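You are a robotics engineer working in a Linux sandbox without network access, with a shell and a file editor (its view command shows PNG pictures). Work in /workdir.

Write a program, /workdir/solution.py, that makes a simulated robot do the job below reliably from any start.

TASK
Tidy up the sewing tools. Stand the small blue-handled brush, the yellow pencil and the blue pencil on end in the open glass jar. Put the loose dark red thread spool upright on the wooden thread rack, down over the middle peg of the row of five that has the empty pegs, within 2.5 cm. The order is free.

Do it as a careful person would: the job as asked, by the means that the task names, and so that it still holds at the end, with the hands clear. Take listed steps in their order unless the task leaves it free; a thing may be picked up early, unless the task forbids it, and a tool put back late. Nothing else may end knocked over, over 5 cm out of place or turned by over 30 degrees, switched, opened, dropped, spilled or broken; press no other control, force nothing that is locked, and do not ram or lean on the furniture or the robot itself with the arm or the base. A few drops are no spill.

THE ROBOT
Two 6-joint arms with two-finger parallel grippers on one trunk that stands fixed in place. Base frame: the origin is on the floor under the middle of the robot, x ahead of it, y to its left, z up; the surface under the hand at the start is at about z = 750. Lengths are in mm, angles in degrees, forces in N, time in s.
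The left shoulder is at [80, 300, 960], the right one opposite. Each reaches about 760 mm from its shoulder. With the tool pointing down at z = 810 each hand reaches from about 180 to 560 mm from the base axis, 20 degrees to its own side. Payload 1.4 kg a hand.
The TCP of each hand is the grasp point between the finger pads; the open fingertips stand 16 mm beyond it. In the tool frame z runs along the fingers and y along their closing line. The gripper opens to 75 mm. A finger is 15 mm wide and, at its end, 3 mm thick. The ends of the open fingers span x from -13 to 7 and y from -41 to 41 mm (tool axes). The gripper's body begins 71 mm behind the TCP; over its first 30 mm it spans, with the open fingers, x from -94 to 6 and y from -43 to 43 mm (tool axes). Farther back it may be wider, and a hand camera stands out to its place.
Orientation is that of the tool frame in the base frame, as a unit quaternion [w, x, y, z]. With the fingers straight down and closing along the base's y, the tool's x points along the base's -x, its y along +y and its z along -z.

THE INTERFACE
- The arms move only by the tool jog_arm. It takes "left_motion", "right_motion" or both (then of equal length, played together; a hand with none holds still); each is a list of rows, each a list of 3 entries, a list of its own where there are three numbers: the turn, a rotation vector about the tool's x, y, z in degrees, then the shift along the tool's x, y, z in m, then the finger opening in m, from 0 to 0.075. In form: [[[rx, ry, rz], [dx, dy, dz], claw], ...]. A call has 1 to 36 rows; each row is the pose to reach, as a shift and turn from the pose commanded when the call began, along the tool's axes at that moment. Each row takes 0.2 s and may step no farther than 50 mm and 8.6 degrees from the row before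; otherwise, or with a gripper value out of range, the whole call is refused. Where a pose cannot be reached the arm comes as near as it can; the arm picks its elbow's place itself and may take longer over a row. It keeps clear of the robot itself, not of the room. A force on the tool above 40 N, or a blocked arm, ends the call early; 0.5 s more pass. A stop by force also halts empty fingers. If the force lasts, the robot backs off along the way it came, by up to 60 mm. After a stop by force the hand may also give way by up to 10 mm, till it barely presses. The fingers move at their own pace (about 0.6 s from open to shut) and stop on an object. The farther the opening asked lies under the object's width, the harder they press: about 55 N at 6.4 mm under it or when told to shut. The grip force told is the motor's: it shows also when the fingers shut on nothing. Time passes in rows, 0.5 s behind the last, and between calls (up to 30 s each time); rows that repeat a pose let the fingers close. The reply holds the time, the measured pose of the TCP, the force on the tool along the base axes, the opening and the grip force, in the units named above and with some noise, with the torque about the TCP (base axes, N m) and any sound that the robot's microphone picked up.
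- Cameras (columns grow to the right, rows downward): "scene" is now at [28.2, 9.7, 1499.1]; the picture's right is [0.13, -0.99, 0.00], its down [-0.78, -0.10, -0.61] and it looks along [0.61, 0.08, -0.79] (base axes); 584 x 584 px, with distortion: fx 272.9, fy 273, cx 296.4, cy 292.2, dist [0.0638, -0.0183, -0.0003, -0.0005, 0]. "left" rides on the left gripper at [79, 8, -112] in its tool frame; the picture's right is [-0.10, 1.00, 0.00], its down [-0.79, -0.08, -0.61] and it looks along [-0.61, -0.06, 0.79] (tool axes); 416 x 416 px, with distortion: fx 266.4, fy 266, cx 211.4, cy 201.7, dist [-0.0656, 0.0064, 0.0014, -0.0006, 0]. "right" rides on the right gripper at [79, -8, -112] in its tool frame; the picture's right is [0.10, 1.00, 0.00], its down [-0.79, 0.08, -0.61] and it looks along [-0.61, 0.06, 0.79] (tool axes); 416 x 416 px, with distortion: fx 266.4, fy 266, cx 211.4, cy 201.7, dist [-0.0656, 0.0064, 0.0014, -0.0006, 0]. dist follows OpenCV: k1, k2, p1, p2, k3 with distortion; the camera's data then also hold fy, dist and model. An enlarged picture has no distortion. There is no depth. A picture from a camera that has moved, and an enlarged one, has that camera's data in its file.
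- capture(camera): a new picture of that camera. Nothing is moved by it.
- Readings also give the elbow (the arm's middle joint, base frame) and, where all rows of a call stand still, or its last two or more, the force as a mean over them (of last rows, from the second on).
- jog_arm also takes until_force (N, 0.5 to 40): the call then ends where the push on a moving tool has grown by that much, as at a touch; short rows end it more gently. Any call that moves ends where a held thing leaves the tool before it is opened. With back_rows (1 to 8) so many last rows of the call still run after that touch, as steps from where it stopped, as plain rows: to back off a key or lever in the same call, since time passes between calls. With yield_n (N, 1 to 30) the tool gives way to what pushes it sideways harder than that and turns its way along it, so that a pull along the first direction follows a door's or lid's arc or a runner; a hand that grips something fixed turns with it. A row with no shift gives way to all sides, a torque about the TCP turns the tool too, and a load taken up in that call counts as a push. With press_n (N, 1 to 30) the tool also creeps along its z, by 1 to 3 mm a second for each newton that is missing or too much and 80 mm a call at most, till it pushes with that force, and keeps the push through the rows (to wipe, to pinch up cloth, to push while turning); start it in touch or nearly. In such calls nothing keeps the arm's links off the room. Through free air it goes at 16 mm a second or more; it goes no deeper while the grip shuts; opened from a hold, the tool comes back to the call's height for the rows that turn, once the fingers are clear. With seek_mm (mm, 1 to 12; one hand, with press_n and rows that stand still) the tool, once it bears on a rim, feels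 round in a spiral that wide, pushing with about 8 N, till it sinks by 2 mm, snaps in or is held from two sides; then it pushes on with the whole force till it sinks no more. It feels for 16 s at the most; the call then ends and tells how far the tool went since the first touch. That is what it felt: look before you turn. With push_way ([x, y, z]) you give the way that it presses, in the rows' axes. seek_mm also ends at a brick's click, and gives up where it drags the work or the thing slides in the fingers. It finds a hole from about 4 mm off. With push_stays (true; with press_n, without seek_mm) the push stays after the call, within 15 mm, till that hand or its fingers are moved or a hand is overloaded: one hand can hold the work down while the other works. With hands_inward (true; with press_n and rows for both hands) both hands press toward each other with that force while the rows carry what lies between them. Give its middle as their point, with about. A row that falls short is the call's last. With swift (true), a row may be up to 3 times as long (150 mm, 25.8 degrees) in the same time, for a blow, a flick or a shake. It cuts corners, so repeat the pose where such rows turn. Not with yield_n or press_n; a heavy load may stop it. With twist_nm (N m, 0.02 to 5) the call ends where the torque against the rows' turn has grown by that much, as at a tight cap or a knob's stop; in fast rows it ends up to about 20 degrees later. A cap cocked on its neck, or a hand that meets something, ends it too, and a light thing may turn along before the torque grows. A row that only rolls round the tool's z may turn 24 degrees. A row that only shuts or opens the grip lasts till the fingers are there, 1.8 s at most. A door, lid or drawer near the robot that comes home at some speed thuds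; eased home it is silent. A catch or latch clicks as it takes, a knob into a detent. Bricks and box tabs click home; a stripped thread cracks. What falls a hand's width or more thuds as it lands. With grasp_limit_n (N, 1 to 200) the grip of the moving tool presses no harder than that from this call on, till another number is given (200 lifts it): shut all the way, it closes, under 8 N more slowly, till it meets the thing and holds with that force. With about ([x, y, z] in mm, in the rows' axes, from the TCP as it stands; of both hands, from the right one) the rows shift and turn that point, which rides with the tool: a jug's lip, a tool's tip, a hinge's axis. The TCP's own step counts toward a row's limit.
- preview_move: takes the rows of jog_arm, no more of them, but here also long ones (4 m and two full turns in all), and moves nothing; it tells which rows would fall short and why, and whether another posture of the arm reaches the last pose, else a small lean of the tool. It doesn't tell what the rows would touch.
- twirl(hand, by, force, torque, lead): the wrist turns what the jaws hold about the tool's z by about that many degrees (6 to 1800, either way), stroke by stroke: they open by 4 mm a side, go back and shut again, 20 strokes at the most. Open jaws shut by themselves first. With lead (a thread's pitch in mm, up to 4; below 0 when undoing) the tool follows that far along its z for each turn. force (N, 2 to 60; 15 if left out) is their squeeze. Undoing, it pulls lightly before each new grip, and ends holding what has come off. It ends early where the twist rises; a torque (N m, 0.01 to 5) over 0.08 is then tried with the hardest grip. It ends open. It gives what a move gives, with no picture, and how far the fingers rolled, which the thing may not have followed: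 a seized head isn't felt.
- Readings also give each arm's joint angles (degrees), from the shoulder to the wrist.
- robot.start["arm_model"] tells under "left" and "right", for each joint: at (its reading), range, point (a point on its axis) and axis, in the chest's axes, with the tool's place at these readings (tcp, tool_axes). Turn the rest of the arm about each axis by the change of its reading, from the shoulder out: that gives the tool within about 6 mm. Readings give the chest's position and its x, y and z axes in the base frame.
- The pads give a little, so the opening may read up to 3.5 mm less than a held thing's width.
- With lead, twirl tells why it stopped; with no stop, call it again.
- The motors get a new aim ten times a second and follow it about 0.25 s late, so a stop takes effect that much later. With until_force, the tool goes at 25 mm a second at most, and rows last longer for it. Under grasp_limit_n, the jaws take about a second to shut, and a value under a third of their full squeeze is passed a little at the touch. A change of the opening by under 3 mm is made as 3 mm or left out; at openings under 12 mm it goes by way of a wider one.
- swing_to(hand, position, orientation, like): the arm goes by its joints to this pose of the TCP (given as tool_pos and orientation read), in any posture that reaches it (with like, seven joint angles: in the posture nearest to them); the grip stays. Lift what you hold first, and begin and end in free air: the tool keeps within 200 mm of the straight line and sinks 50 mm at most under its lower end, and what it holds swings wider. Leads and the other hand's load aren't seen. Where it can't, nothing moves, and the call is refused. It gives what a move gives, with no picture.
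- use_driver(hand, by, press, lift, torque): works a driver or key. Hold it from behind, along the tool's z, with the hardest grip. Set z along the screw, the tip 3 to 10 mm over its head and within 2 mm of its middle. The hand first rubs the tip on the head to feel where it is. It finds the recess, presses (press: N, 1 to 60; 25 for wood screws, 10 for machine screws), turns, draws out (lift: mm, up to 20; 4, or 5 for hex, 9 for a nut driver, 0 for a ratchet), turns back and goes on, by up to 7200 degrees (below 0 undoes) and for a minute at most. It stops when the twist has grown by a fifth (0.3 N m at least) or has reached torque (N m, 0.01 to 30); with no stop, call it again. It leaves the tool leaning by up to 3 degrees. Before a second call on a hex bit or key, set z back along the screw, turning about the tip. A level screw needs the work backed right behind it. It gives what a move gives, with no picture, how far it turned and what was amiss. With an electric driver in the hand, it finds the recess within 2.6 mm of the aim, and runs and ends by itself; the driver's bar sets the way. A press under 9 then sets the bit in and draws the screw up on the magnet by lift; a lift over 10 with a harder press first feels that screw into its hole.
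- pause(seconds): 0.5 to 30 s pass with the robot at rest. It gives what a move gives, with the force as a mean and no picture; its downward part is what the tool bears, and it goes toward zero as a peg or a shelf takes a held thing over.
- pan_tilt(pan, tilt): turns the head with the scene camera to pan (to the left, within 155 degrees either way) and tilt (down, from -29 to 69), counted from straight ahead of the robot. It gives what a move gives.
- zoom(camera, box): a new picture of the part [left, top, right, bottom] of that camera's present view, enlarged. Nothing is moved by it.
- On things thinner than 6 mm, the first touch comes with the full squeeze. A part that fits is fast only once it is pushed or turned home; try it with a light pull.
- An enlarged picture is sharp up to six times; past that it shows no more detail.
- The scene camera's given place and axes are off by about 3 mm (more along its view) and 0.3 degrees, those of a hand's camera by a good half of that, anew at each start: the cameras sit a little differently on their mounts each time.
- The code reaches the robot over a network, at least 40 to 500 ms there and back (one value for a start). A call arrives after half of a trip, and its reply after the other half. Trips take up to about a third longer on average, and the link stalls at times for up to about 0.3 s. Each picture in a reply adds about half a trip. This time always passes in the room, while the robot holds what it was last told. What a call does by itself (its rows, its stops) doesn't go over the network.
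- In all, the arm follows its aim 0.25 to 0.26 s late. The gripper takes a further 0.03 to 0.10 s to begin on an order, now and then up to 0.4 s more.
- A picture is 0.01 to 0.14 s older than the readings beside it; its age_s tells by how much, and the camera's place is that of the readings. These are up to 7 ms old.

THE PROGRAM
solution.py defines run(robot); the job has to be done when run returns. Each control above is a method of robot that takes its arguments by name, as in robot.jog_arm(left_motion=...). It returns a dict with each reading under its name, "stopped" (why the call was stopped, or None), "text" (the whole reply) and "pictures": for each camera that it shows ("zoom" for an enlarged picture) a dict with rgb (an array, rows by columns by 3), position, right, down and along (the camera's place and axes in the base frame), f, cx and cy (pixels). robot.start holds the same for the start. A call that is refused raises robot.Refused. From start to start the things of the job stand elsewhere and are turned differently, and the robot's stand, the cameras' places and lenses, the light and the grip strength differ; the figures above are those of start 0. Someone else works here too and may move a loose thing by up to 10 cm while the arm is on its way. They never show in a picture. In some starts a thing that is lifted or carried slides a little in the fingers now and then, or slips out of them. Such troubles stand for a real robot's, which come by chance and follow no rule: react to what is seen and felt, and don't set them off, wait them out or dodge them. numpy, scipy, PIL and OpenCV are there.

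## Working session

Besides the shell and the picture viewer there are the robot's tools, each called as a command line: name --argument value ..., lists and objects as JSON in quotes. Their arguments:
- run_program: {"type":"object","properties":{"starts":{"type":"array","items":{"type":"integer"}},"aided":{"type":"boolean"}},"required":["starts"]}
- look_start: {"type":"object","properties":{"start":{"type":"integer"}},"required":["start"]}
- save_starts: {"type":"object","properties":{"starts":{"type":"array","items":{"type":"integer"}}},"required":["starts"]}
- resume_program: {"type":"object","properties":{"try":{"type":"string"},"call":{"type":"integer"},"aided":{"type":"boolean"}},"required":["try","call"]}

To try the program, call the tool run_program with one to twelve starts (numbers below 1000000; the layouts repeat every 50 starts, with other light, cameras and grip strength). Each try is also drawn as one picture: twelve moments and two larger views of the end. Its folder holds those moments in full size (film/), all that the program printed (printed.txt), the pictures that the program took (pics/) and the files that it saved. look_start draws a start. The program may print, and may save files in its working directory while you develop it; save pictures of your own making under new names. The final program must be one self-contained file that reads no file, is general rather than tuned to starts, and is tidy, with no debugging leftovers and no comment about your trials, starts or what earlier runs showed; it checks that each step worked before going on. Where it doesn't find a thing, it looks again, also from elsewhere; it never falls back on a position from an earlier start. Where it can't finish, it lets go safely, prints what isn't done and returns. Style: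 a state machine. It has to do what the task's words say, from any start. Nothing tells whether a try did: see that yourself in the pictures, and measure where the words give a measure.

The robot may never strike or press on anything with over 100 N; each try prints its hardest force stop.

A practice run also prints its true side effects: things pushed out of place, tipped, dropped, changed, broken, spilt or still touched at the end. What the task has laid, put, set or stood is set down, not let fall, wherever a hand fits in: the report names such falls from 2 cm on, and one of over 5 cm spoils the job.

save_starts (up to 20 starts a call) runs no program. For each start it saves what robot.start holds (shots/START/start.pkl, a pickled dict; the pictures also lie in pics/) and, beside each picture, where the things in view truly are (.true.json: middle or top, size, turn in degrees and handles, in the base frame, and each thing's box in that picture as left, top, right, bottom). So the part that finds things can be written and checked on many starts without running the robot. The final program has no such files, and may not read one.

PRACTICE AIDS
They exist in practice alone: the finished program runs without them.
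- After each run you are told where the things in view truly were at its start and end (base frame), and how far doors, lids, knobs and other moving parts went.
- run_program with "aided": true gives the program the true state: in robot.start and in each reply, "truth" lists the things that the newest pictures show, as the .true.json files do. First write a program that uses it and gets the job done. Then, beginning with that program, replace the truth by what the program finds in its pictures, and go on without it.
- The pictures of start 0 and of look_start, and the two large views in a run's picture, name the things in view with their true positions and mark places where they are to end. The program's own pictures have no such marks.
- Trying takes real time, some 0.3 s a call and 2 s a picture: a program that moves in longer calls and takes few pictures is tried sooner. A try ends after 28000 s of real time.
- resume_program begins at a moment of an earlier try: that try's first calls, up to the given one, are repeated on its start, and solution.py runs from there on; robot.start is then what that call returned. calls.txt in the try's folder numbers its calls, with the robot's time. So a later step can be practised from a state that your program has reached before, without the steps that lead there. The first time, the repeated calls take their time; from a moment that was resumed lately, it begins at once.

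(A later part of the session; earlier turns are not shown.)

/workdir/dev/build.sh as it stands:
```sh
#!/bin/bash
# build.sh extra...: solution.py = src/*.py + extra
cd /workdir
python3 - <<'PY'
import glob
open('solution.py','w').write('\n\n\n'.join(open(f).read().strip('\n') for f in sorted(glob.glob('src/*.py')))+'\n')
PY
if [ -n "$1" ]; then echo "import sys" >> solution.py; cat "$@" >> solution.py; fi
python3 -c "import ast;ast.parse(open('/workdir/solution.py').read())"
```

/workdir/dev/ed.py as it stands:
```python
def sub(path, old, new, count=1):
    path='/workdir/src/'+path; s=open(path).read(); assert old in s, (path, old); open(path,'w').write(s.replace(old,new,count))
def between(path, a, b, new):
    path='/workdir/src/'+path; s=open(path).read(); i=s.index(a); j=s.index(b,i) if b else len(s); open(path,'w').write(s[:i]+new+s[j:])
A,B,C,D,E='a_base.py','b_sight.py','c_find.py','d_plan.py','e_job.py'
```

```bash
cd /workdir && cat src/d_plan.py
```

```text
# ---------------------------------------------------------------------------------- planning

class World:
    """Where things are, and how far a set of points keeps from them."""

    BOARD = np.array([45.0, 105.0])

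    def __init__(self):
        self.rack = self.jar = None
        self.full_pegs, self.other_spools = [], []
        self.things = dict.fromkeys((*STICKS, SPOOL))

    def racked_spools(self):
        if self.rack is None:
            return []
        return [Rod(carry(self.rack, peg), UP, SPOOL_LENGTH, SPOOL_RADIUS) for peg in self.full_pegs]

    def off_board(self, points):
        """How far points lie beyond the edges of the rack's board, along its two sides."""
        local = carry(inverse(self.rack), points)[..., :2] - [ROW_GAP / 2, 0]
        return np.maximum(np.abs(local) - self.BOARD, 0)

    def floor(self, point):
        return TABLE if self.rack is None or self.off_board(point).any() else BOARD_Z

    def behind_jar(self, point, eye):
        """Whether what the eye sees at that point may be a stick that stands in the jar."""
        return Rod(self.jar, UP, BLUE_PENCIL.length, 60).distance(np.linspace(point, eye, 200)).min() < 0

    def obstacles(self, without):
        rods = [rod for kind, rod in self.things.items() if kind not in without and rod is not None]
        if self.jar is not None:
            rods += [Rod(self.jar, UP, RING_Z - TABLE, JAR_RADIUS, JAR_RADIUS - 4),
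                     Rod(level(self.jar, RING_Z - 8), UP, JAR_TOP - RING_Z + 8, RING_RADIUS, JAR_MOUTH)]
        if self.rack is not None:
            rods += [Rod(carry(self.rack, peg), UP, PEG_TOP - BOARD_Z, PEG_RADIUS) for peg in PEGS[:5]]
        return rods + self.racked_spools() + self.other_spools

    def clearance(self, points, *without):
        """The least distance, up to 40 mm, from the points to anything but the named kinds."""
        least = 40.0
        for rod in self.obstacles(without):
            near = points[points[:, 2] < max(rod.end[2], rod.at(rod.length)[2]) + 40]
            least = rod.distance(near).min(initial=least)
        if self.rack is not None:
            outside = np.c_[self.off_board(points), np.maximum(points[:, 2] - BOARD_Z, 0)]
            least = min(least, np.linalg.norm(outside, axis=1).min())
        return least


def choose(candidates):
    """Of (merit, plan) pairs the first with full merit, else the best above zero, else (0, None)."""
    best = (0.0, None)
    for candidate in candidates:
        if candidate[0] > best[0]:
            best = candidate
        if best[0] >= 1:
            break
    return best


def slide(rod, place):
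    """The shift, and the turn about the vertical, that take a rod to a place."""
    spin = turn(UP * (bearing(place.way) - bearing(rod.way)) * (not rod.upright))
    return pose(place.middle - spin @ rod.middle, spin)


def foot_first(held):
    """A held rod, measured from the end that is to go down."""
    return held.toward([-1, 0, -0.7])


@dataclass
class Visit:
    """A tool pose where the hand closes or opens, and the pose from which it is approached."""
    arm: Arm
    over: np.ndarray
    down: np.ndarray
    opening: int

    def moved(self, matrix):
        return Visit(self.arm, matrix @ self.over, matrix @ self.down, self.opening)


class Planner:
    """Chooses grasps, places and ways that keep clear of things and of the joints' limits."""

    SIDE_LIMIT = 620.0
    LIFTS = [(0, 0), (35, 0), (80, 0), (140, 0), (50, 50), (110, 90)]
    REACHES = {BRUSH: (88, 93), YELLOW_PENCIL: (128, 115, 142), BLUE_PENCIL: (128, 115, 142),
               SPOOL: (42, 36)}

    def __init__(self, world, sight):
        self.world, self.sight = world, sight

    def ease(self, visit, *without):
        """1 or more where a visit is comfortable, 0 or less where it can't be made."""
        poses = [visit.down, (visit.down + visit.over) / 2, visit.over]
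        room = min(visit.arm.kin.room(visit.arm.solve(p)) for p in poses[::2])
        if room < 2:
            return 0.0
        hand = hand_points(visit.opening)
        bulk = carry(visit.down, hand[hand[:, 2] < -55])
        tips = carry(visit.down, [(0, side * visit.opening / 2, FINGER_TIP) for side in (-1, 1)])
        on_clutter = tips[:, 2].min() < BOARD_Z and not self.sight.map.at(self.sight.map_free, tips).all()
        gap = min(self.world.clearance(carry(p, hand), *without) for p in poses)
        return min((room - 2) / 7, (gap - 1.5) / 6, (bulk[:, 2].min() - TABLE - 12) / 12,
                   (self.SIDE_LIMIT - np.abs(bulk[:, 1]).max()) / 20, 0.5 if on_clutter else 1)

    def grasps(self, arm, kind, rod, pitches, reaches, rolls=(0,), either_end=True):
        """Visits that take the rod where it lies or stands, the handiest first."""
        if rod.upright:
            for yaw, pitch, spare in itertools.product((0, -20, 20, -45, 45, -75, 75), pitches, (30, 14)):
                down = pose(rod.middle + UP * (rod.length / 2 - 16), tool_axes(yaw * DEG, pitch * DEG))
                yield Visit(arm, shifted(down, UP * 50), down, round(kind.width + spare))
            return
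        ways_round = (rod, rod.reversed()) if either_end else (rod,)
        spares = (13,) if any(rolls) else (24, 13)
        for roll, pitch, reach, spare, lying in itertools.product(rolls, pitches, reaches, spares, ways_round):
            axes = turn(lying.way * roll * DEG) @ tool_axes(bearing(lying.way), pitch * DEG)
            tip = pose(lying.at(reach), axes)
            corners = list(itertools.product((-4, 6.5), (-kind.width / 2 - 3, kind.width / 2 + 3), [0]))
            height = carry(tip, corners)[:, 2].min() - self.world.floor(tip[:3, 3])
            beyond = (height - (5 if kind is SPOOL else 0)) / -axes[2, 2]
            down = tip @ pose([0, 0, beyond - FINGER_TIP])
            yield Visit(arm, shifted(down, UP * 55), down, round(kind.width + spare))

    @staticmethod
    def standing(held, foot, yaw, lean):
        """The tool pose that stands a held rod on foot, leaning away from the hand."""
        rod = foot_first(held)
        axes = tool_axes(yaw, math.atan2(rod.way[2], -rod.way[0]) + math.pi / 2 - lean)
        return pose(foot - axes @ rod.end, axes)

    def jar_visits(self, arm, kind, held, attempt):
        """Ways into the jar. Sticks that stand in it give way, so they only make a way less good.

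        Attempt 0 leaves them out of account; those after the first each keep to one spot of the floor.
        """
        feet = [(-4, 0), (-10, 0), (-6, 7), (-6, -7)] if kind is BRUSH else [
            (-10, 9), (-10, -9), (-14, 0), (-4, 12), (-4, -12), (-20, 0)]
        feet = [feet[attempt % len(feet)]] if attempt > 1 else feet
        yaws = (25, 40, 12, 55, 0, 70, -15, -35)
        for yaw, lean, (ahead, left) in itertools.product(yaws, (10, 15, 5), feet):
            foot = carry(pose(level(self.world.jar, JAR_FLOOR + 3), turn(UP * yaw * DEG)), [ahead, left, 0])
            down = self.standing(held, foot, yaw * DEG, lean * DEG)
            rod = foot_first(held).moved(down)
            over = shifted(down, rod.way * (JAR_TOP - JAR_FLOOR + 22))
            visit = Visit(arm, over, down, round(kind.width + 10))
            ease = self.ease(visit, *STICKS)
            if ease > 0 and attempt:
                bare = Rod(rod.end, rod.way, rod.length + 60, rod.radius).skin()
                hands = [carry(tool, hand_points(visit.opening)) for tool in (down, (down + visit.over) / 2)]
                gap = min(self.world.clearance(bare, kind), self.world.clearance(np.vstack(hands), kind) - 3)
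                ease = min(ease, math.exp((gap - 6) / 6))
            yield ease, visit

    def showing(self, arm, kind, held, askew):
        """A pose beside the jar in which the scene camera sees a held stick from its side."""
        sight_line = bearing(self.world.jar - self.sight.map_eye[:3, 3])

        def rated():
            for aside in (-90, -60, -125, 90):
                foot = level(self.world.jar + 90 * heading(sight_line + aside * DEG), JAR_TOP + 10)
                tool = self.standing(held, foot, sight_line + askew * DEG, 15 * DEG)
                yield self.ease(Visit(arm, tool, tool, round(kind.width)), kind), tool

        return choose(rated())[1]

    def peg_visits(self, arm, held):
        for yaw in (0, -15, 15, -30, 30):
            down = self.standing(held, self.world.rack[:3, 3], bearing(self.world.rack[:3, 0]) + yaw * DEG, 0)
            visit = Visit(arm, shifted(down, UP * (PEG_TOP - BOARD_Z + 18)), down, round(SPOOL.width + 12))
            yield self.ease(visit, SPOOL), visit

    def delivery(self, arm, kind, held, attempt=0):
        """The best visit that leaves a held thing where it belongs, with its merit."""
        if kind is SPOOL:
            return choose(self.peg_visits(arm, held))
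        return choose(self.jar_visits(arm, kind, held, attempt))

    def room_for(self, rod, kind, margin):
        """Whether the rod would be on bare wood, so far from everything else."""
        skin = rod.skin()
        return (self.sight.map.at(self.sight.map_roomy, skin).all()
                and self.world.clearance(skin, kind) > margin)

    def righting(self, arm, held):
        """The best visit that stands a spool, taken up lying, on the table, with its merit."""
        def rated():
            for x, y in itertools.product((480, 520, 440, 560), (-330, -380, -280, -230, -430, -180)):
                foot = level((x, y * arm.kin.sense), TABLE + 2)
                if self.room_for(Rod(foot, UP, SPOOL_LENGTH, SPOOL_RADIUS), SPOOL, 35):
                    down = self.standing(held, foot, bearing(foot - arm.kin.base), 8 * DEG)
                    visit = Visit(arm, shifted(down, UP * 55), down, round(SPOOL.width + 24))
                    yield self.ease(visit, SPOOL), visit

        return choose(rated())

    def direct(self, arm, kind, rod, known=None):
        """The best grasp from which the thing can be stood on end, with its merit.

        It goes straight to its place, but for a lying spool. That is first stood on the table,
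        and only from where the scene camera can tell its foot from its top.
        """
        known = {} if known is None else known
        fallen = kind is SPOOL and not rod.upright
        if fallen and abs(unit(self.sight.map_eye[:3, 3] - rod.middle) @ rod.way) < 0.24:
            return 0.0, None

        def rated():
            pitches = (25, 15) if rod.upright else (-28, -33) if fallen else (-15, -25, -5, 5)
            for visit in self.grasps(arm, kind, rod, pitches, self.REACHES[kind], either_end=not fallen):
                ease = self.ease(visit, kind)
                if ease > 0:
                    held = foot_first(rod.moved(inverse(visit.down)))
                    key = tuple(np.rint(np.r_[held.end, 50 * held.way]))
                    if key not in known:
                        known[key] = self.righting(arm, held) if fallen else self.delivery(arm, kind, held)
                    merit, onward = known[key]
                    yield min(ease, merit), (visit, onward if fallen else None)

        return choose(rated())

    def resting_places(self, arm, kind, rod, merit):
        """Places on bare wood from which that arm could take the rod with at least this merit."""
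        known = {}
        height = rod.length / 2 if rod.upright else rod.radius
        spots = [level((x, y * arm.kin.sense), TABLE + height)
                 for x in range(340, 521, 20) for y in range(-400, 61, 25)]
        ways = [sign * heading(angle * DEG) for angle in (90, 60, 120, 30, 150) for sign in (1, -1)]
        for spot in sorted(spots, key=lambda p: np.linalg.norm(p - rod.middle) + abs(p[0] - 420)):
            for way in [UP] if rod.upright else ways:
                place = Rod(spot - way * rod.length / 2, way, rod.length, rod.radius)
                if self.room_for(place, kind, 25) and self.direct(arm, kind, place, known)[0] >= merit:
                    yield place

    def detour(self, arms, kind, rod, merit_here):
        """A grasp, and a place to set the thing down where the first arm can take it better.

        For what is out of reach otherwise, the hand leans sideways as well.
        """
        def first_places(merit):
            return list(itertools.islice(self.resting_places(arms[0], kind, rod, merit), 120))

        def rated(rolls):
            for arm in arms:
                for visit in self.grasps(arm, kind, rod, (0, 15, -15, 30, 45), reaches, rolls):
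                    ease = self.ease(visit, kind)
                    if ease > 0:
                        rests = (visit.moved(slide(rod, place)) for place in places)
                        merit, rest = choose((self.ease(rest, kind), rest) for rest in rests)
                        yield min(ease, merit), (visit, rest)

        places = first_places(1) or first_places(merit_here + 0.15)
        reaches = np.array([0.5, 0.62, 0.38, 0.75, 0.25, 0.88, 0.12]) * rod.length
        best = choose(rated((0,)))
        if max(best[0], merit_here) < 0.25:
            best = choose(itertools.chain([best], rated((12, -12, 22, -22))))
        return best

    def plan(self, arms, kind, rod):
        """A grasp and, where the thing has to be set down and taken anew, the place for that."""
        merit, visits = self.direct(arms[0], kind, rod)
        if merit < 0.6:
            other_merit, others = self.detour(arms, kind, rod, merit)
            if other_merit > merit:
                return others
        return visits or (None, None)

    def route(self, arm, target, held=None, kind=None):
        """Joint waypoints to target that keep hand and load clear of everything, or None."""
        start, points = arm.pose, hand_points(round(max(arm.opening, arm.claw)))
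        if held is not None:
            points = np.vstack([points, held.skin()])

        def gap(tool):
            placed = carry(tool, points)
            return min(self.world.clearance(placed, kind), placed[:, 2].min() - TABLE)

        def via(tool, up, inward):
            return shifted(tool, UP * up + inward * unit(level(arm.kin.base - tool[:3, 3], 0)))

        def rated():
            for leave, arrive in sorted(itertools.product(self.LIFTS, repeat=2), key=np.sum):
                high = via(target, *arrive)
                rise, fall, top = arm.line(via(start, *leave)), arm.line(target, high), arm.solve(high)
                if rise is None or fall is None or top is None:
                    continue
                path = [*rise, *np.linspace(rise[-1], top, 30)[1:], *fall]
                if min(map(arm.kin.room, path)) > tightest:
                    yield (min(gap(arm.pose_at(q)) for q in path) - needed) / (wanted - needed), path

        tightest = min(0, arm.kin.room(arm.q) - 2)
        wanted = min(20, gap(start) - 1.5, gap(target) - 1.5)
        needed = min(6, wanted - 3)
        return choose(rated())[1]
```

```bash
cd /workdir && cat src/e_job.py; sed -n 375,392p src/a_base.py
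```

```text
# ------------------------------------------------------------------------- the state machine

class Setback(Exception):
    """A step didn't work out. The state machine recovers and looks again."""


def need(condition, complaint):
    if not condition:
        raise Setback(complaint)


class Job:
    """Each state is a method that does one step, checks it and returns the next state.

    prepare > look > select > approach > confirm > grasp, and from there
        a stick:          show > insert > release > look
        the spool:        aim > thread > release > look
        to be taken anew: lay_down > look
    select leads to search where a thing is missing and to finish where nothing is left to try.
    A setback in any state leads to recover.
    """

    ORDER = (*STICKS, SPOOL)
    ATTEMPTS, SETBACKS, TRIES_IN_HAND = 10, 40, 6

    # Tool poses as x, y, z, yaw and pitch (degrees), for the right arm; the left mirrors them.
    HOME = (230, -470, 1000, -45, 10)
    CALIBRATION_STOPS = [(420, -260, 905, 0, 0), (430, -200, 890, 70, -15), (420, -300, 885, -60, -15),
                         (470, -270, 900, 20, 35), (400, -150, 890, 20, -10), (390, -340, 890, 0, -15),
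                         (440, -120, 900, -40, 0)]
    SEARCH_STOPS = [(440, -300, 930, 0, 0), (420, -70, 930, 20, 0), (400, -250, 930, -70, 0),
                    (400, -200, 930, 90, 0), (560, -330, 950, 15, 25), (560, -80, 960, 20, 25)]

    def __init__(self, robot):
        self.robot = robot
        calibration = Calibration()
        self.left, self.right = (Arm(robot, side, calibration) for side in ("left", "right"))
        self.sight, self.world = Sight(robot, calibration), World()
        self.planner = Planner(self.world, self.sight)
        self.attempts = dict.fromkeys(self.ORDER, 0)
        self.prepared = False
        self.setbacks = self.tries = 0
        self.lifted, self.done = set(), set()
        self.kind, self.arm = self.ORDER[0], self.right
        self.pickup = self.rest = self.goal = self.held = self.doubted = None
        self.side_looks = []

    def run(self):
        state = self.prepare
        while state is not None:
            try:
                state = state()
            except (Setback, self.robot.Refused) as setback:
                print(f"Setback in {state.__name__}: {setback}")
                self.setbacks += 1
                state = self.recover if self.setbacks < self.SETBACKS else self.finish

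    # ----- moves

    def check_move(self, arm, completed):
        if self.held is not None and arm is self.arm:
            need(self.holding(), f"the {self.kind.name} slipped out")
        need(completed, "a move was stopped or fell short")

    def travel(self, arm, target):
        """A move through free air, which has to end where it was meant to."""
        carrying = self.held is not None and arm is self.arm
        path = self.planner.route(arm, target, *((self.held, self.kind) if carrying else ()))
        need(path is not None, "no clear way")
        self.check_move(arm, arm.follow(path))
        if arm.miss(target) > 9:
            arm.take_up()
            self.check_move(arm, arm.glide(target) and arm.miss(target) < 9)

    def glide(self, target, speed=80.0):
        self.check_move(self.arm, self.arm.glide(target, speed))

    @staticmethod
    def station(arm, x, y, z, yaw, pitch):
        return pose([x, y * arm.kin.sense, z], tool_axes(yaw * arm.kin.sense * DEG, pitch * DEG))

    def tour(self, arm, stops):
        """Hand pictures from those of the stops that can be reached."""
        arm.claw = 75.0
        for stop in stops:
            try:
                self.travel(arm, self.station(arm, *stop))
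            except Setback:
                continue
            yield self.sight.hand(arm)

    def park(self):
        for arm in (self.right, self.left):
            if arm.miss(self.station(arm, *self.HOME)) > 30:
                self.travel(arm, self.station(arm, *self.HOME))

    def holding(self):
        return self.kind.width - 5.5 < self.arm.opening < self.kind.width + 4

    # ----- seeing

    def locate(self, views, wood):
        """Fill in from these views whatever is not known yet."""
        world = self.world
        if world.jar is None:
            world.jar = find_jar(Sheet(views, pose(UP * RING_Z), *Sight.AREA), wood)
        if world.rack is None:
            world.rack, full_pegs = find_rack(views, wood, *Sight.AREA) or (None, [])
            world.full_pegs = world.full_pegs or full_pegs
        standing = self.jar_contents() if world.jar is not None else {}
        views = [view.without([rod.skin() for rod in standing.values()], 6) for view in views]
        sheet = Sheet(views, pose(UP * STICK_Z), *Sight.AREA)
        for kind in reversed(STICKS):
            if world.things[kind] is None:
                alike = world.things[BLUE_PENCIL] if kind is BRUSH else None
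                lying = find_stick(sheet.without(alike), wood, kind)
                if lying is not None and kind in standing and world.behind_jar(lying.middle, views[0].eye):
                    lying = None
                world.things[kind] = lying or standing.get(kind)
                self.mark(kind, lying is None and (kind in standing or kind in self.done))
        if world.things[SPOOL] is None:
            spool = find_spool(sheet, wood, views[0].eye, world)
            world.things[SPOOL] = spool if spool is None or spool.upright else from_plain_end(views, spool)
            if spool is not None and world.rack is not None:
                self.mark(SPOOL, spool.upright and np.linalg.norm(spool.end - world.rack[:3, 3]) < 7)

    def jar_contents(self):
        """Those of the sticks that have been lifted which now stand in the jar."""
        jar, contents = self.world.jar, {}
        kinds = [kind for kind in STICKS if kind in self.lifted]
        if kinds:
            looks = [(self.sight.scene(level(jar, JAR_TOP), 130), self.sight.wood["scene"])]
            looks += [(view, wood) for view, wood, jar_then in self.side_looks
                      if jar_then is not None and math.dist(jar, jar_then) < 8]
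            for kind in kinds:
                alike = [rod.skin() for other, rod in contents.items() if other.paint == kind.paint]
                rod = find_standing([(view.without(alike), wood) for view, wood in looks], kind, jar)
                if rod is not None:
                    contents[kind] = rod
        return contents

    def mark(self, kind, done):
        (self.done.add if done else self.done.discard)(kind)

    def known(self, kind):
        place = self.world.rack if kind is SPOOL else self.world.jar
        return place is not None and (kind in self.done or self.world.things[kind] is not None)

    # ----- states

    def prepare(self):
        """Map the table, and let each arm learn from it where its hand truly is."""
        self.park()
        self.sight.aim_head()
        self.sight.make_map(self.sight.survey())
        for arm in (self.left, self.right):
            matches = 0
            for _, matched in self.tour(arm, self.CALIBRATION_STOPS):
                matches += matched
                if matches == 4:
                    break
            self.park()
            need(matches, f"the {arm.side} hand's camera doesn't find the table's grain")
        self.prepared = True
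        return self.look

    def look(self):
        """With the arms out of the way, find everything anew and see what is done."""
        self.park()
        world, wood, views = self.world, self.sight.wood["scene"], self.sight.survey()
        world.jar = world.rack = None
        world.things = dict.fromkeys(world.things)
        self.locate(views, wood)
        tops = spool_tops(Sheet(views, pose(UP * (TABLE + SPOOL_LENGTH)), *Sight.AREA), wood)
        own = world.racked_spools() + [rod for rod in world.things.values() if rod is not None]
        world.other_spools = [Rod(level(top, TABLE), UP, SPOOL_LENGTH, SPOOL_RADIUS) for top in tops
                              if all(rod.distance(top) > 12 for rod in own)]
        return self.select

    def select(self):
        """Choose the next thing, the arm and the grasp."""
        for kind in self.ORDER:
            if kind in self.done or self.attempts[kind] >= self.ATTEMPTS:
                continue
            self.kind = kind
            if not self.known(kind):
                self.attempts[kind] += 2
                return self.search
            arms = (self.left, self.right) if kind is SPOOL else (self.right, self.left)
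            self.pickup, self.rest = self.planner.plan(arms, kind, self.world.things[kind])
            if self.pickup is not None:
                self.attempts[kind] += 1
                self.arm = self.pickup.arm
                return self.approach
        return self.finish

    def search(self):
        """Look with the hands' cameras for what the scene camera didn't show."""
        for arm in (self.left, self.right) if self.kind is SPOOL else (self.right, self.left):
            for view, _ in self.tour(arm, self.SEARCH_STOPS):
                self.side_looks[1:] = [(view, self.sight.wood[arm.side], self.world.jar)]
                self.locate([view], self.sight.wood[arm.side])
                if self.known(self.kind):
                    self.park()
                    return self.select
            self.park()
        self.attempts[self.kind] += 3
        return self.look

    def approach(self):
        self.arm.claw = min(self.pickup.opening + 20.0, 75.0)
        self.travel(self.arm, self.pickup.over)
        return self.confirm

    def confirm(self):
        """See from just above that the thing is still there, and centre the grasp on it.

        Where the hand's camera can't make it out, the scene camera has to show it there twice.
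        """
        kind, expected = self.kind, self.world.things[self.kind]
        view, wood = self.sight.hand(self.arm)[0], self.sight.wood[self.arm.side]
        sheet = Sheet.around([view], level(expected.middle, STICK_Z), 150)
        if kind is SPOOL:
            rod = find_spool(sheet, wood, view.eye, self.world)
        else:
            rod = find_stick(sheet, wood, kind, expected)
        if rod is not None and kind is not SPOOL and rod.apart(expected) < 25:
            rod = rod.moved(pose(rod.way * ((expected.middle - rod.middle) @ rod.way)))
        if rod is None and self.doubted is not None and self.doubted.apart(expected) < 6:
            rod = expected
        self.doubted = expected if rod is None else None
        need(rod is not None and rod.apart(expected) < 15, f"the {kind.name} isn't seen where it was")
        motion = slide(expected, rod.toward(expected.way))
        self.world.things[kind], self.pickup = expected.moved(motion), self.pickup.moved(motion)
        return self.grasp

    def grasp(self):
        """Go down round the thing, shut the fingers and lift it."""
        arm, visit, kind = self.arm, self.pickup, self.kind
        arm.claw = visit.opening
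        self.glide(shifted(visit.down, UP * (45 if kind is SPOOL else 16)))
        self.glide(shifted(visit.down, -UP * kind.press), 50)
        tool, height = arm.pose, arm.pose[2, 3] - visit.down[2, 3]
        need(height < 7, "the fingers came down on something")
        arm.grip(0)
        need(self.holding(), f"the fingers closed to {arm.opening:.1f} mm")
        rod = self.world.things[kind].moved(inverse(shifted(tool, -UP * height) if kind.press else tool))
        self.held = Rod(rod.end * [1, 0, 1], unit(rod.way * [1, 0, 1]), rod.length, rod.radius)
        self.lifted.add(kind)
        self.tries = 0
        self.glide(visit.over)
        if self.rest is not None:
            return self.lay_down
        return self.aim if kind is SPOOL else self.show

    def lay_down(self):
        """Set the held thing on the table, at the place chosen for that."""
        self.travel(self.arm, self.rest.over)
        self.glide(shifted(self.rest.down, -UP * 3), 50)
        need(self.arm.pose[2, 3] < self.rest.down[2, 3] + 18, f"the {self.kind.name} doesn't come down")
        self.arm.grip(self.rest.opening)
        self.held = None
        self.glide(self.rest.over)
        return self.look

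    def plan_goal(self):
        self.tries += 1
        need(self.tries <= self.TRIES_IN_HAND, f"the {self.kind.name} doesn't go into its place")
        self.goal = self.planner.delivery(self.arm, self.kind, self.held, self.tries)[1]
        need(self.goal is not None, f"the {self.kind.name} can't be brought to its place in this grip")

    def see_jar(self):
        """The jar, or None, and the scene view of it in which the held stick is to be looked for."""
        arm, kind, jar = self.arm, self.kind, self.world.jar
        view = self.sight.scene((level(jar, JAR_TOP) + arm.pose[:3, 3]) / 2, 170)
        alike = [rod.skin() for other, rod in self.world.things.items()
                 if other is not kind and other.paint == kind.paint and rod is not None]
        return (find_jar(Sheet.around([view], level(jar, RING_Z), 140), self.sight.wood["scene"]),
                view.without(arm.solids(), 0).without(alike))

    def unchanged(self):
        """Whether nothing shows that the stick has slid or that the jar has been moved."""
        jar, view = self.see_jar()
        expected, wood = self.held.moved(self.arm.pose), self.sight.wood["scene"]
        rod = find_raised_stick(view, wood, self.kind, expected, view.eye - expected.middle)
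        return ((rod is None or rod.apart(expected) < 12)
                and (jar is None or math.dist(jar, self.world.jar) < 8))

    def show(self):
        """Beside the jar, see how the stick sits in the fingers and where the jar is now."""
        for askew in (45, 62, 32):
            beside = self.planner.showing(self.arm, self.kind, self.held, askew)
            if beside is None:
                continue
            self.travel(self.arm, beside)
            jar, view = self.see_jar()
            held = find_held_stick(view, self.sight.wood["scene"], self.kind, self.arm.pose, self.held)
            if held is not None and jar is not None:
                need(math.dist(jar, self.world.jar) < 12, "the jar has been moved")
                self.world.jar, self.held = jar, held
                return self.insert
        raise Setback(f"the jar and the {self.kind.name} in the fingers aren't both seen")

    def insert(self):
        """Lower the stick through the jar's mouth, in steps that show if it slides or meets anything."""
        self.plan_goal()
        over, down = self.goal.over, self.goal.down
        self.travel(self.arm, over)
        for part in (0.3, 0.55, 0.8, 1.0):
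            target = over + part * (down - over)
            safe = part > 0.6 or self.tries > 3 or self.unchanged()
            if safe:
                self.glide(target, 60)
            if not safe or self.arm.miss(target) > (8 if part < 1 else 12):
                self.glide(over, 60)
                return self.show
        return self.release

    def aim(self):
        """Bring the spool's hole just over the peg, measuring both in the hand's pictures."""
        arm, world = self.arm, self.world
        self.plan_goal()
        if self.tries == 1:
            self.travel(arm, self.goal.over)
        for _ in range(6):
            view = self.sight.hand(arm)[0]
            self.held = fit_held_spool(view, arm.pose, self.held) or self.held
            spool = foot_first(self.held).moved(arm.pose)
            rack = fit_rack(view.without([spool.skin()]), world.rack, world.full_pegs)
            need(rack is not None, "the rack isn't seen where it was")
            world.rack = rack
            self.goal = self.planner.delivery(arm, SPOOL, self.held)[1] or self.goal
            off = spool.end - carry(rack, UP * (PEG_TOP - BOARD_Z))
            if math.hypot(*off[:2]) < 1.3 and off[2] < 9 and spool.way[2] > math.cos(3 * DEG):
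                break
            self.glide(shifted(self.goal.down, UP * (PEG_TOP - BOARD_Z + max(off[2] / 2, 5))), 40)
        return self.thread

    def thread(self):
        """Lower the spool over the peg, in steps that show if it sits on the peg's top."""
        for height in (26, 13, -1):
            target = shifted(self.goal.down, UP * height)
            self.glide(target, 30)
            if self.arm.pose[2, 3] - target[2, 3] > 6:
                self.glide(shifted(self.goal.down, UP * (PEG_TOP - BOARD_Z + 10)), 40)
                return self.aim
        return self.release

    def release(self):
        """Open, draw the hand back and, at the jar, take a picture from the side."""
        arm = self.arm
        self.world.things[self.kind] = self.held.moved(arm.pose)
        arm.grip(self.goal.opening)
        self.held = None
        self.glide(arm.pose @ pose([0, 0, -80]))
        if self.kind is not SPOOL:
            arm.grip(70)
            self.side_looks = [(self.sight.hand(arm)[0], self.sight.wood[arm.side], self.world.jar)]
        return self.look

    def recover(self):
        """Take what is held back to where it came from; with an empty hand, get clear."""
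        if not self.prepared:
            return self.prepare
        if self.held is not None and self.holding():
            self.rest = self.pickup
            return self.lay_down
        self.held = None
        if self.arm.opening < self.kind.width + 5:
            self.arm.grip(self.kind.width + 10)
        if self.arm.pose[2, 3] < JAR_TOP + 60:
            self.arm.glide(self.arm.pose @ pose([0, 0, -50]))
        return self.look

    def finish(self):
        """Let go of anything still held where it can't fall, clear the hands and report."""
        try:
            if self.held is not None and self.holding():
                for _ in range(30):
                    lower = shifted(self.arm.pose, -UP * 10)
                    if not self.arm.glide(lower, 40) or self.arm.miss(lower) > 6:
                        break
                self.arm.grip(self.kind.width + 15)
                self.arm.glide(self.arm.pose @ pose([0, 0, -60]))
            self.held = None
            self.park()
        except (Setback, self.robot.Refused) as setback:
            print(f"The arms are not parked: {setback}")
        left = [kind.name for kind in self.ORDER if kind not in self.done]
        print("Not done: " + ", ".join(left) if left else "All four things are in their places.")
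        return None


def run(robot):
    Job(robot).run()

    def scene_pose(self, told, state=None):
        return told @ nudge((self.state if state is None else state)[self.SCENE])

    def joint_error(self, arm, q, state=None):
        own = (self.state if state is None else state)[self.ARM[arm.side]]
        return own[self.OFFSET] + own[self.SLACK] + np.r_[0, own[self.FLEX] * arm.kin.loads(q), 0]

    def stand(self, arm, state=None):
        return (self.state if state is None else state)[self.ARM[arm.side]][self.STAND]

    def tool(self, arm, q, state=None):
        return shifted(arm.kin.forward(q + self.joint_error(arm, q, state)), self.stand(arm, state))

    def hand_camera(self, arm, q, state=None):
        own = (self.state if state is None else state)[self.ARM[arm.side]]
        return self.tool(arm, q, state) @ arm.mount @ nudge(own[self.MOUNT])
```

```bash
cd /workdir && python3 - <<'PY'
exec(open('dev/ed.py').read())
sub(D,"""        spares = (13,) if any(rolls) else (24, 13)
        for roll, pitch, reach, spare, lying in itertools.product(rolls, pitches, reaches, spares, ways_round):
""","""        spares = (13,) if any(rolls) else (24, 13)
        choices = itertools.product(rolls, pitches, reaches, spares, ways_round)
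        for roll, pitch, reach, spare, lying in choices:
""")
PY
dev/build.sh && wc -l solution.py && awk 'length>110{print FILENAME": "FNR}' solution.py; python3 -m pyflakes solution.py 2>&1 | head; grep -n "print(\|open(\|import \|truth\|start [0-9]\|debug\|TODO" solution.py
python3 - <<'PY'
import ast,re,collections
src=open('/workdir/solution.py').read()
t=ast.parse(src)
names=set()
for n in ast.walk(t):
    if isinstance(n,(ast.FunctionDef,ast.ClassDef)): names.add(n.name)
    if isinstance(n,ast.Name) and isinstance(n.ctx,ast.Store): names.add(n.id)
    if isinstance(n,ast.Attribute) and isinstance(n.ctx,ast.Store): names.add(n.attr)
loads=collections.Counter()
for n in ast.walk(t):
    if isinstance(n,ast.Name) and isinstance(n.ctx,ast.Load): loads[n.id]+=1
    if isinstance(n,ast.Attribute) and isinstance(n.ctx,ast.Load): loads[n.attr]+=1
print(sorted(n for n in names if loads[n]==0))
PY
grep -n "#" solution.py | grep -v "# ---"; sed -n 355,378p src/a_base.py
```

```text
1835 solution.py
python3.13: No module named pyflakes
10:import copy
11:import functools
12:import itertools
13:import math
14:from dataclasses import dataclass
16:import cv2
17:import numpy as np
18:from scipy.spatial.transform import Rotation
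1494:                print(f"Setback in {state.__name__}: {setback}")
1828:            print(f"The arms are not parked: {setback}")
1830:        print("Not done: " + ", ".join(left) if left else "All four things are in their places.")
['_', '__init__', 'black', 'blue', 'pink', 'yellow']
733:SURE_PAINT = {"blue": 0.62, "yellow": 0.3}  # least share of a stick's body that shows its paint
1466:    # Tool poses as x, y, z, yaw and pitch (degrees), for the right arm; the left mirrors them.
        spare = np.minimum(q - self.limits[:, 0], self.limits[:, 1] - q) / DEG
        return min(spare.min(), (q[2] - self.crook) / DEG - 20, spare[4] - 15)


class Calibration:
    """A Kalman filter over the errors of the scene camera's place and of both arms' readings."""

    SCENE = slice(0, 6)
    OFFSET, SLACK, FLEX, MOUNT, STAND = slice(0, 6), slice(6, 12), slice(12, 16), slice(16, 22), slice(22, 25)
    ARM = {"left": slice(6, 31), "right": slice(31, 56)}
    STAND_SPREAD = 6.0
    SLACK_SPREAD = 0.2 * DEG

    def __init__(self):
        flex = np.array([0.03, 0.08, 0.5, 0.5]) * DEG
        arm_mean = np.r_[np.zeros(12), flex, np.zeros(9)]
        arm_spread = np.r_[[1.5 * DEG] * 6, [self.SLACK_SPREAD] * 6, flex + 0.02 * DEG,
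                           [2.0] * 3, [0.2 * DEG] * 3, [self.STAND_SPREAD] * 3]
        self.state = np.r_[np.zeros(6), arm_mean, arm_mean]
        self.covariance = np.diag(np.r_[3, 3, 4, [0.3 * DEG] * 3, arm_spread, arm_spread] ** 2)

    def scene_pose(self, told, state=None):
        return told @ nudge((self.state if state is None else state)[self.SCENE])
```

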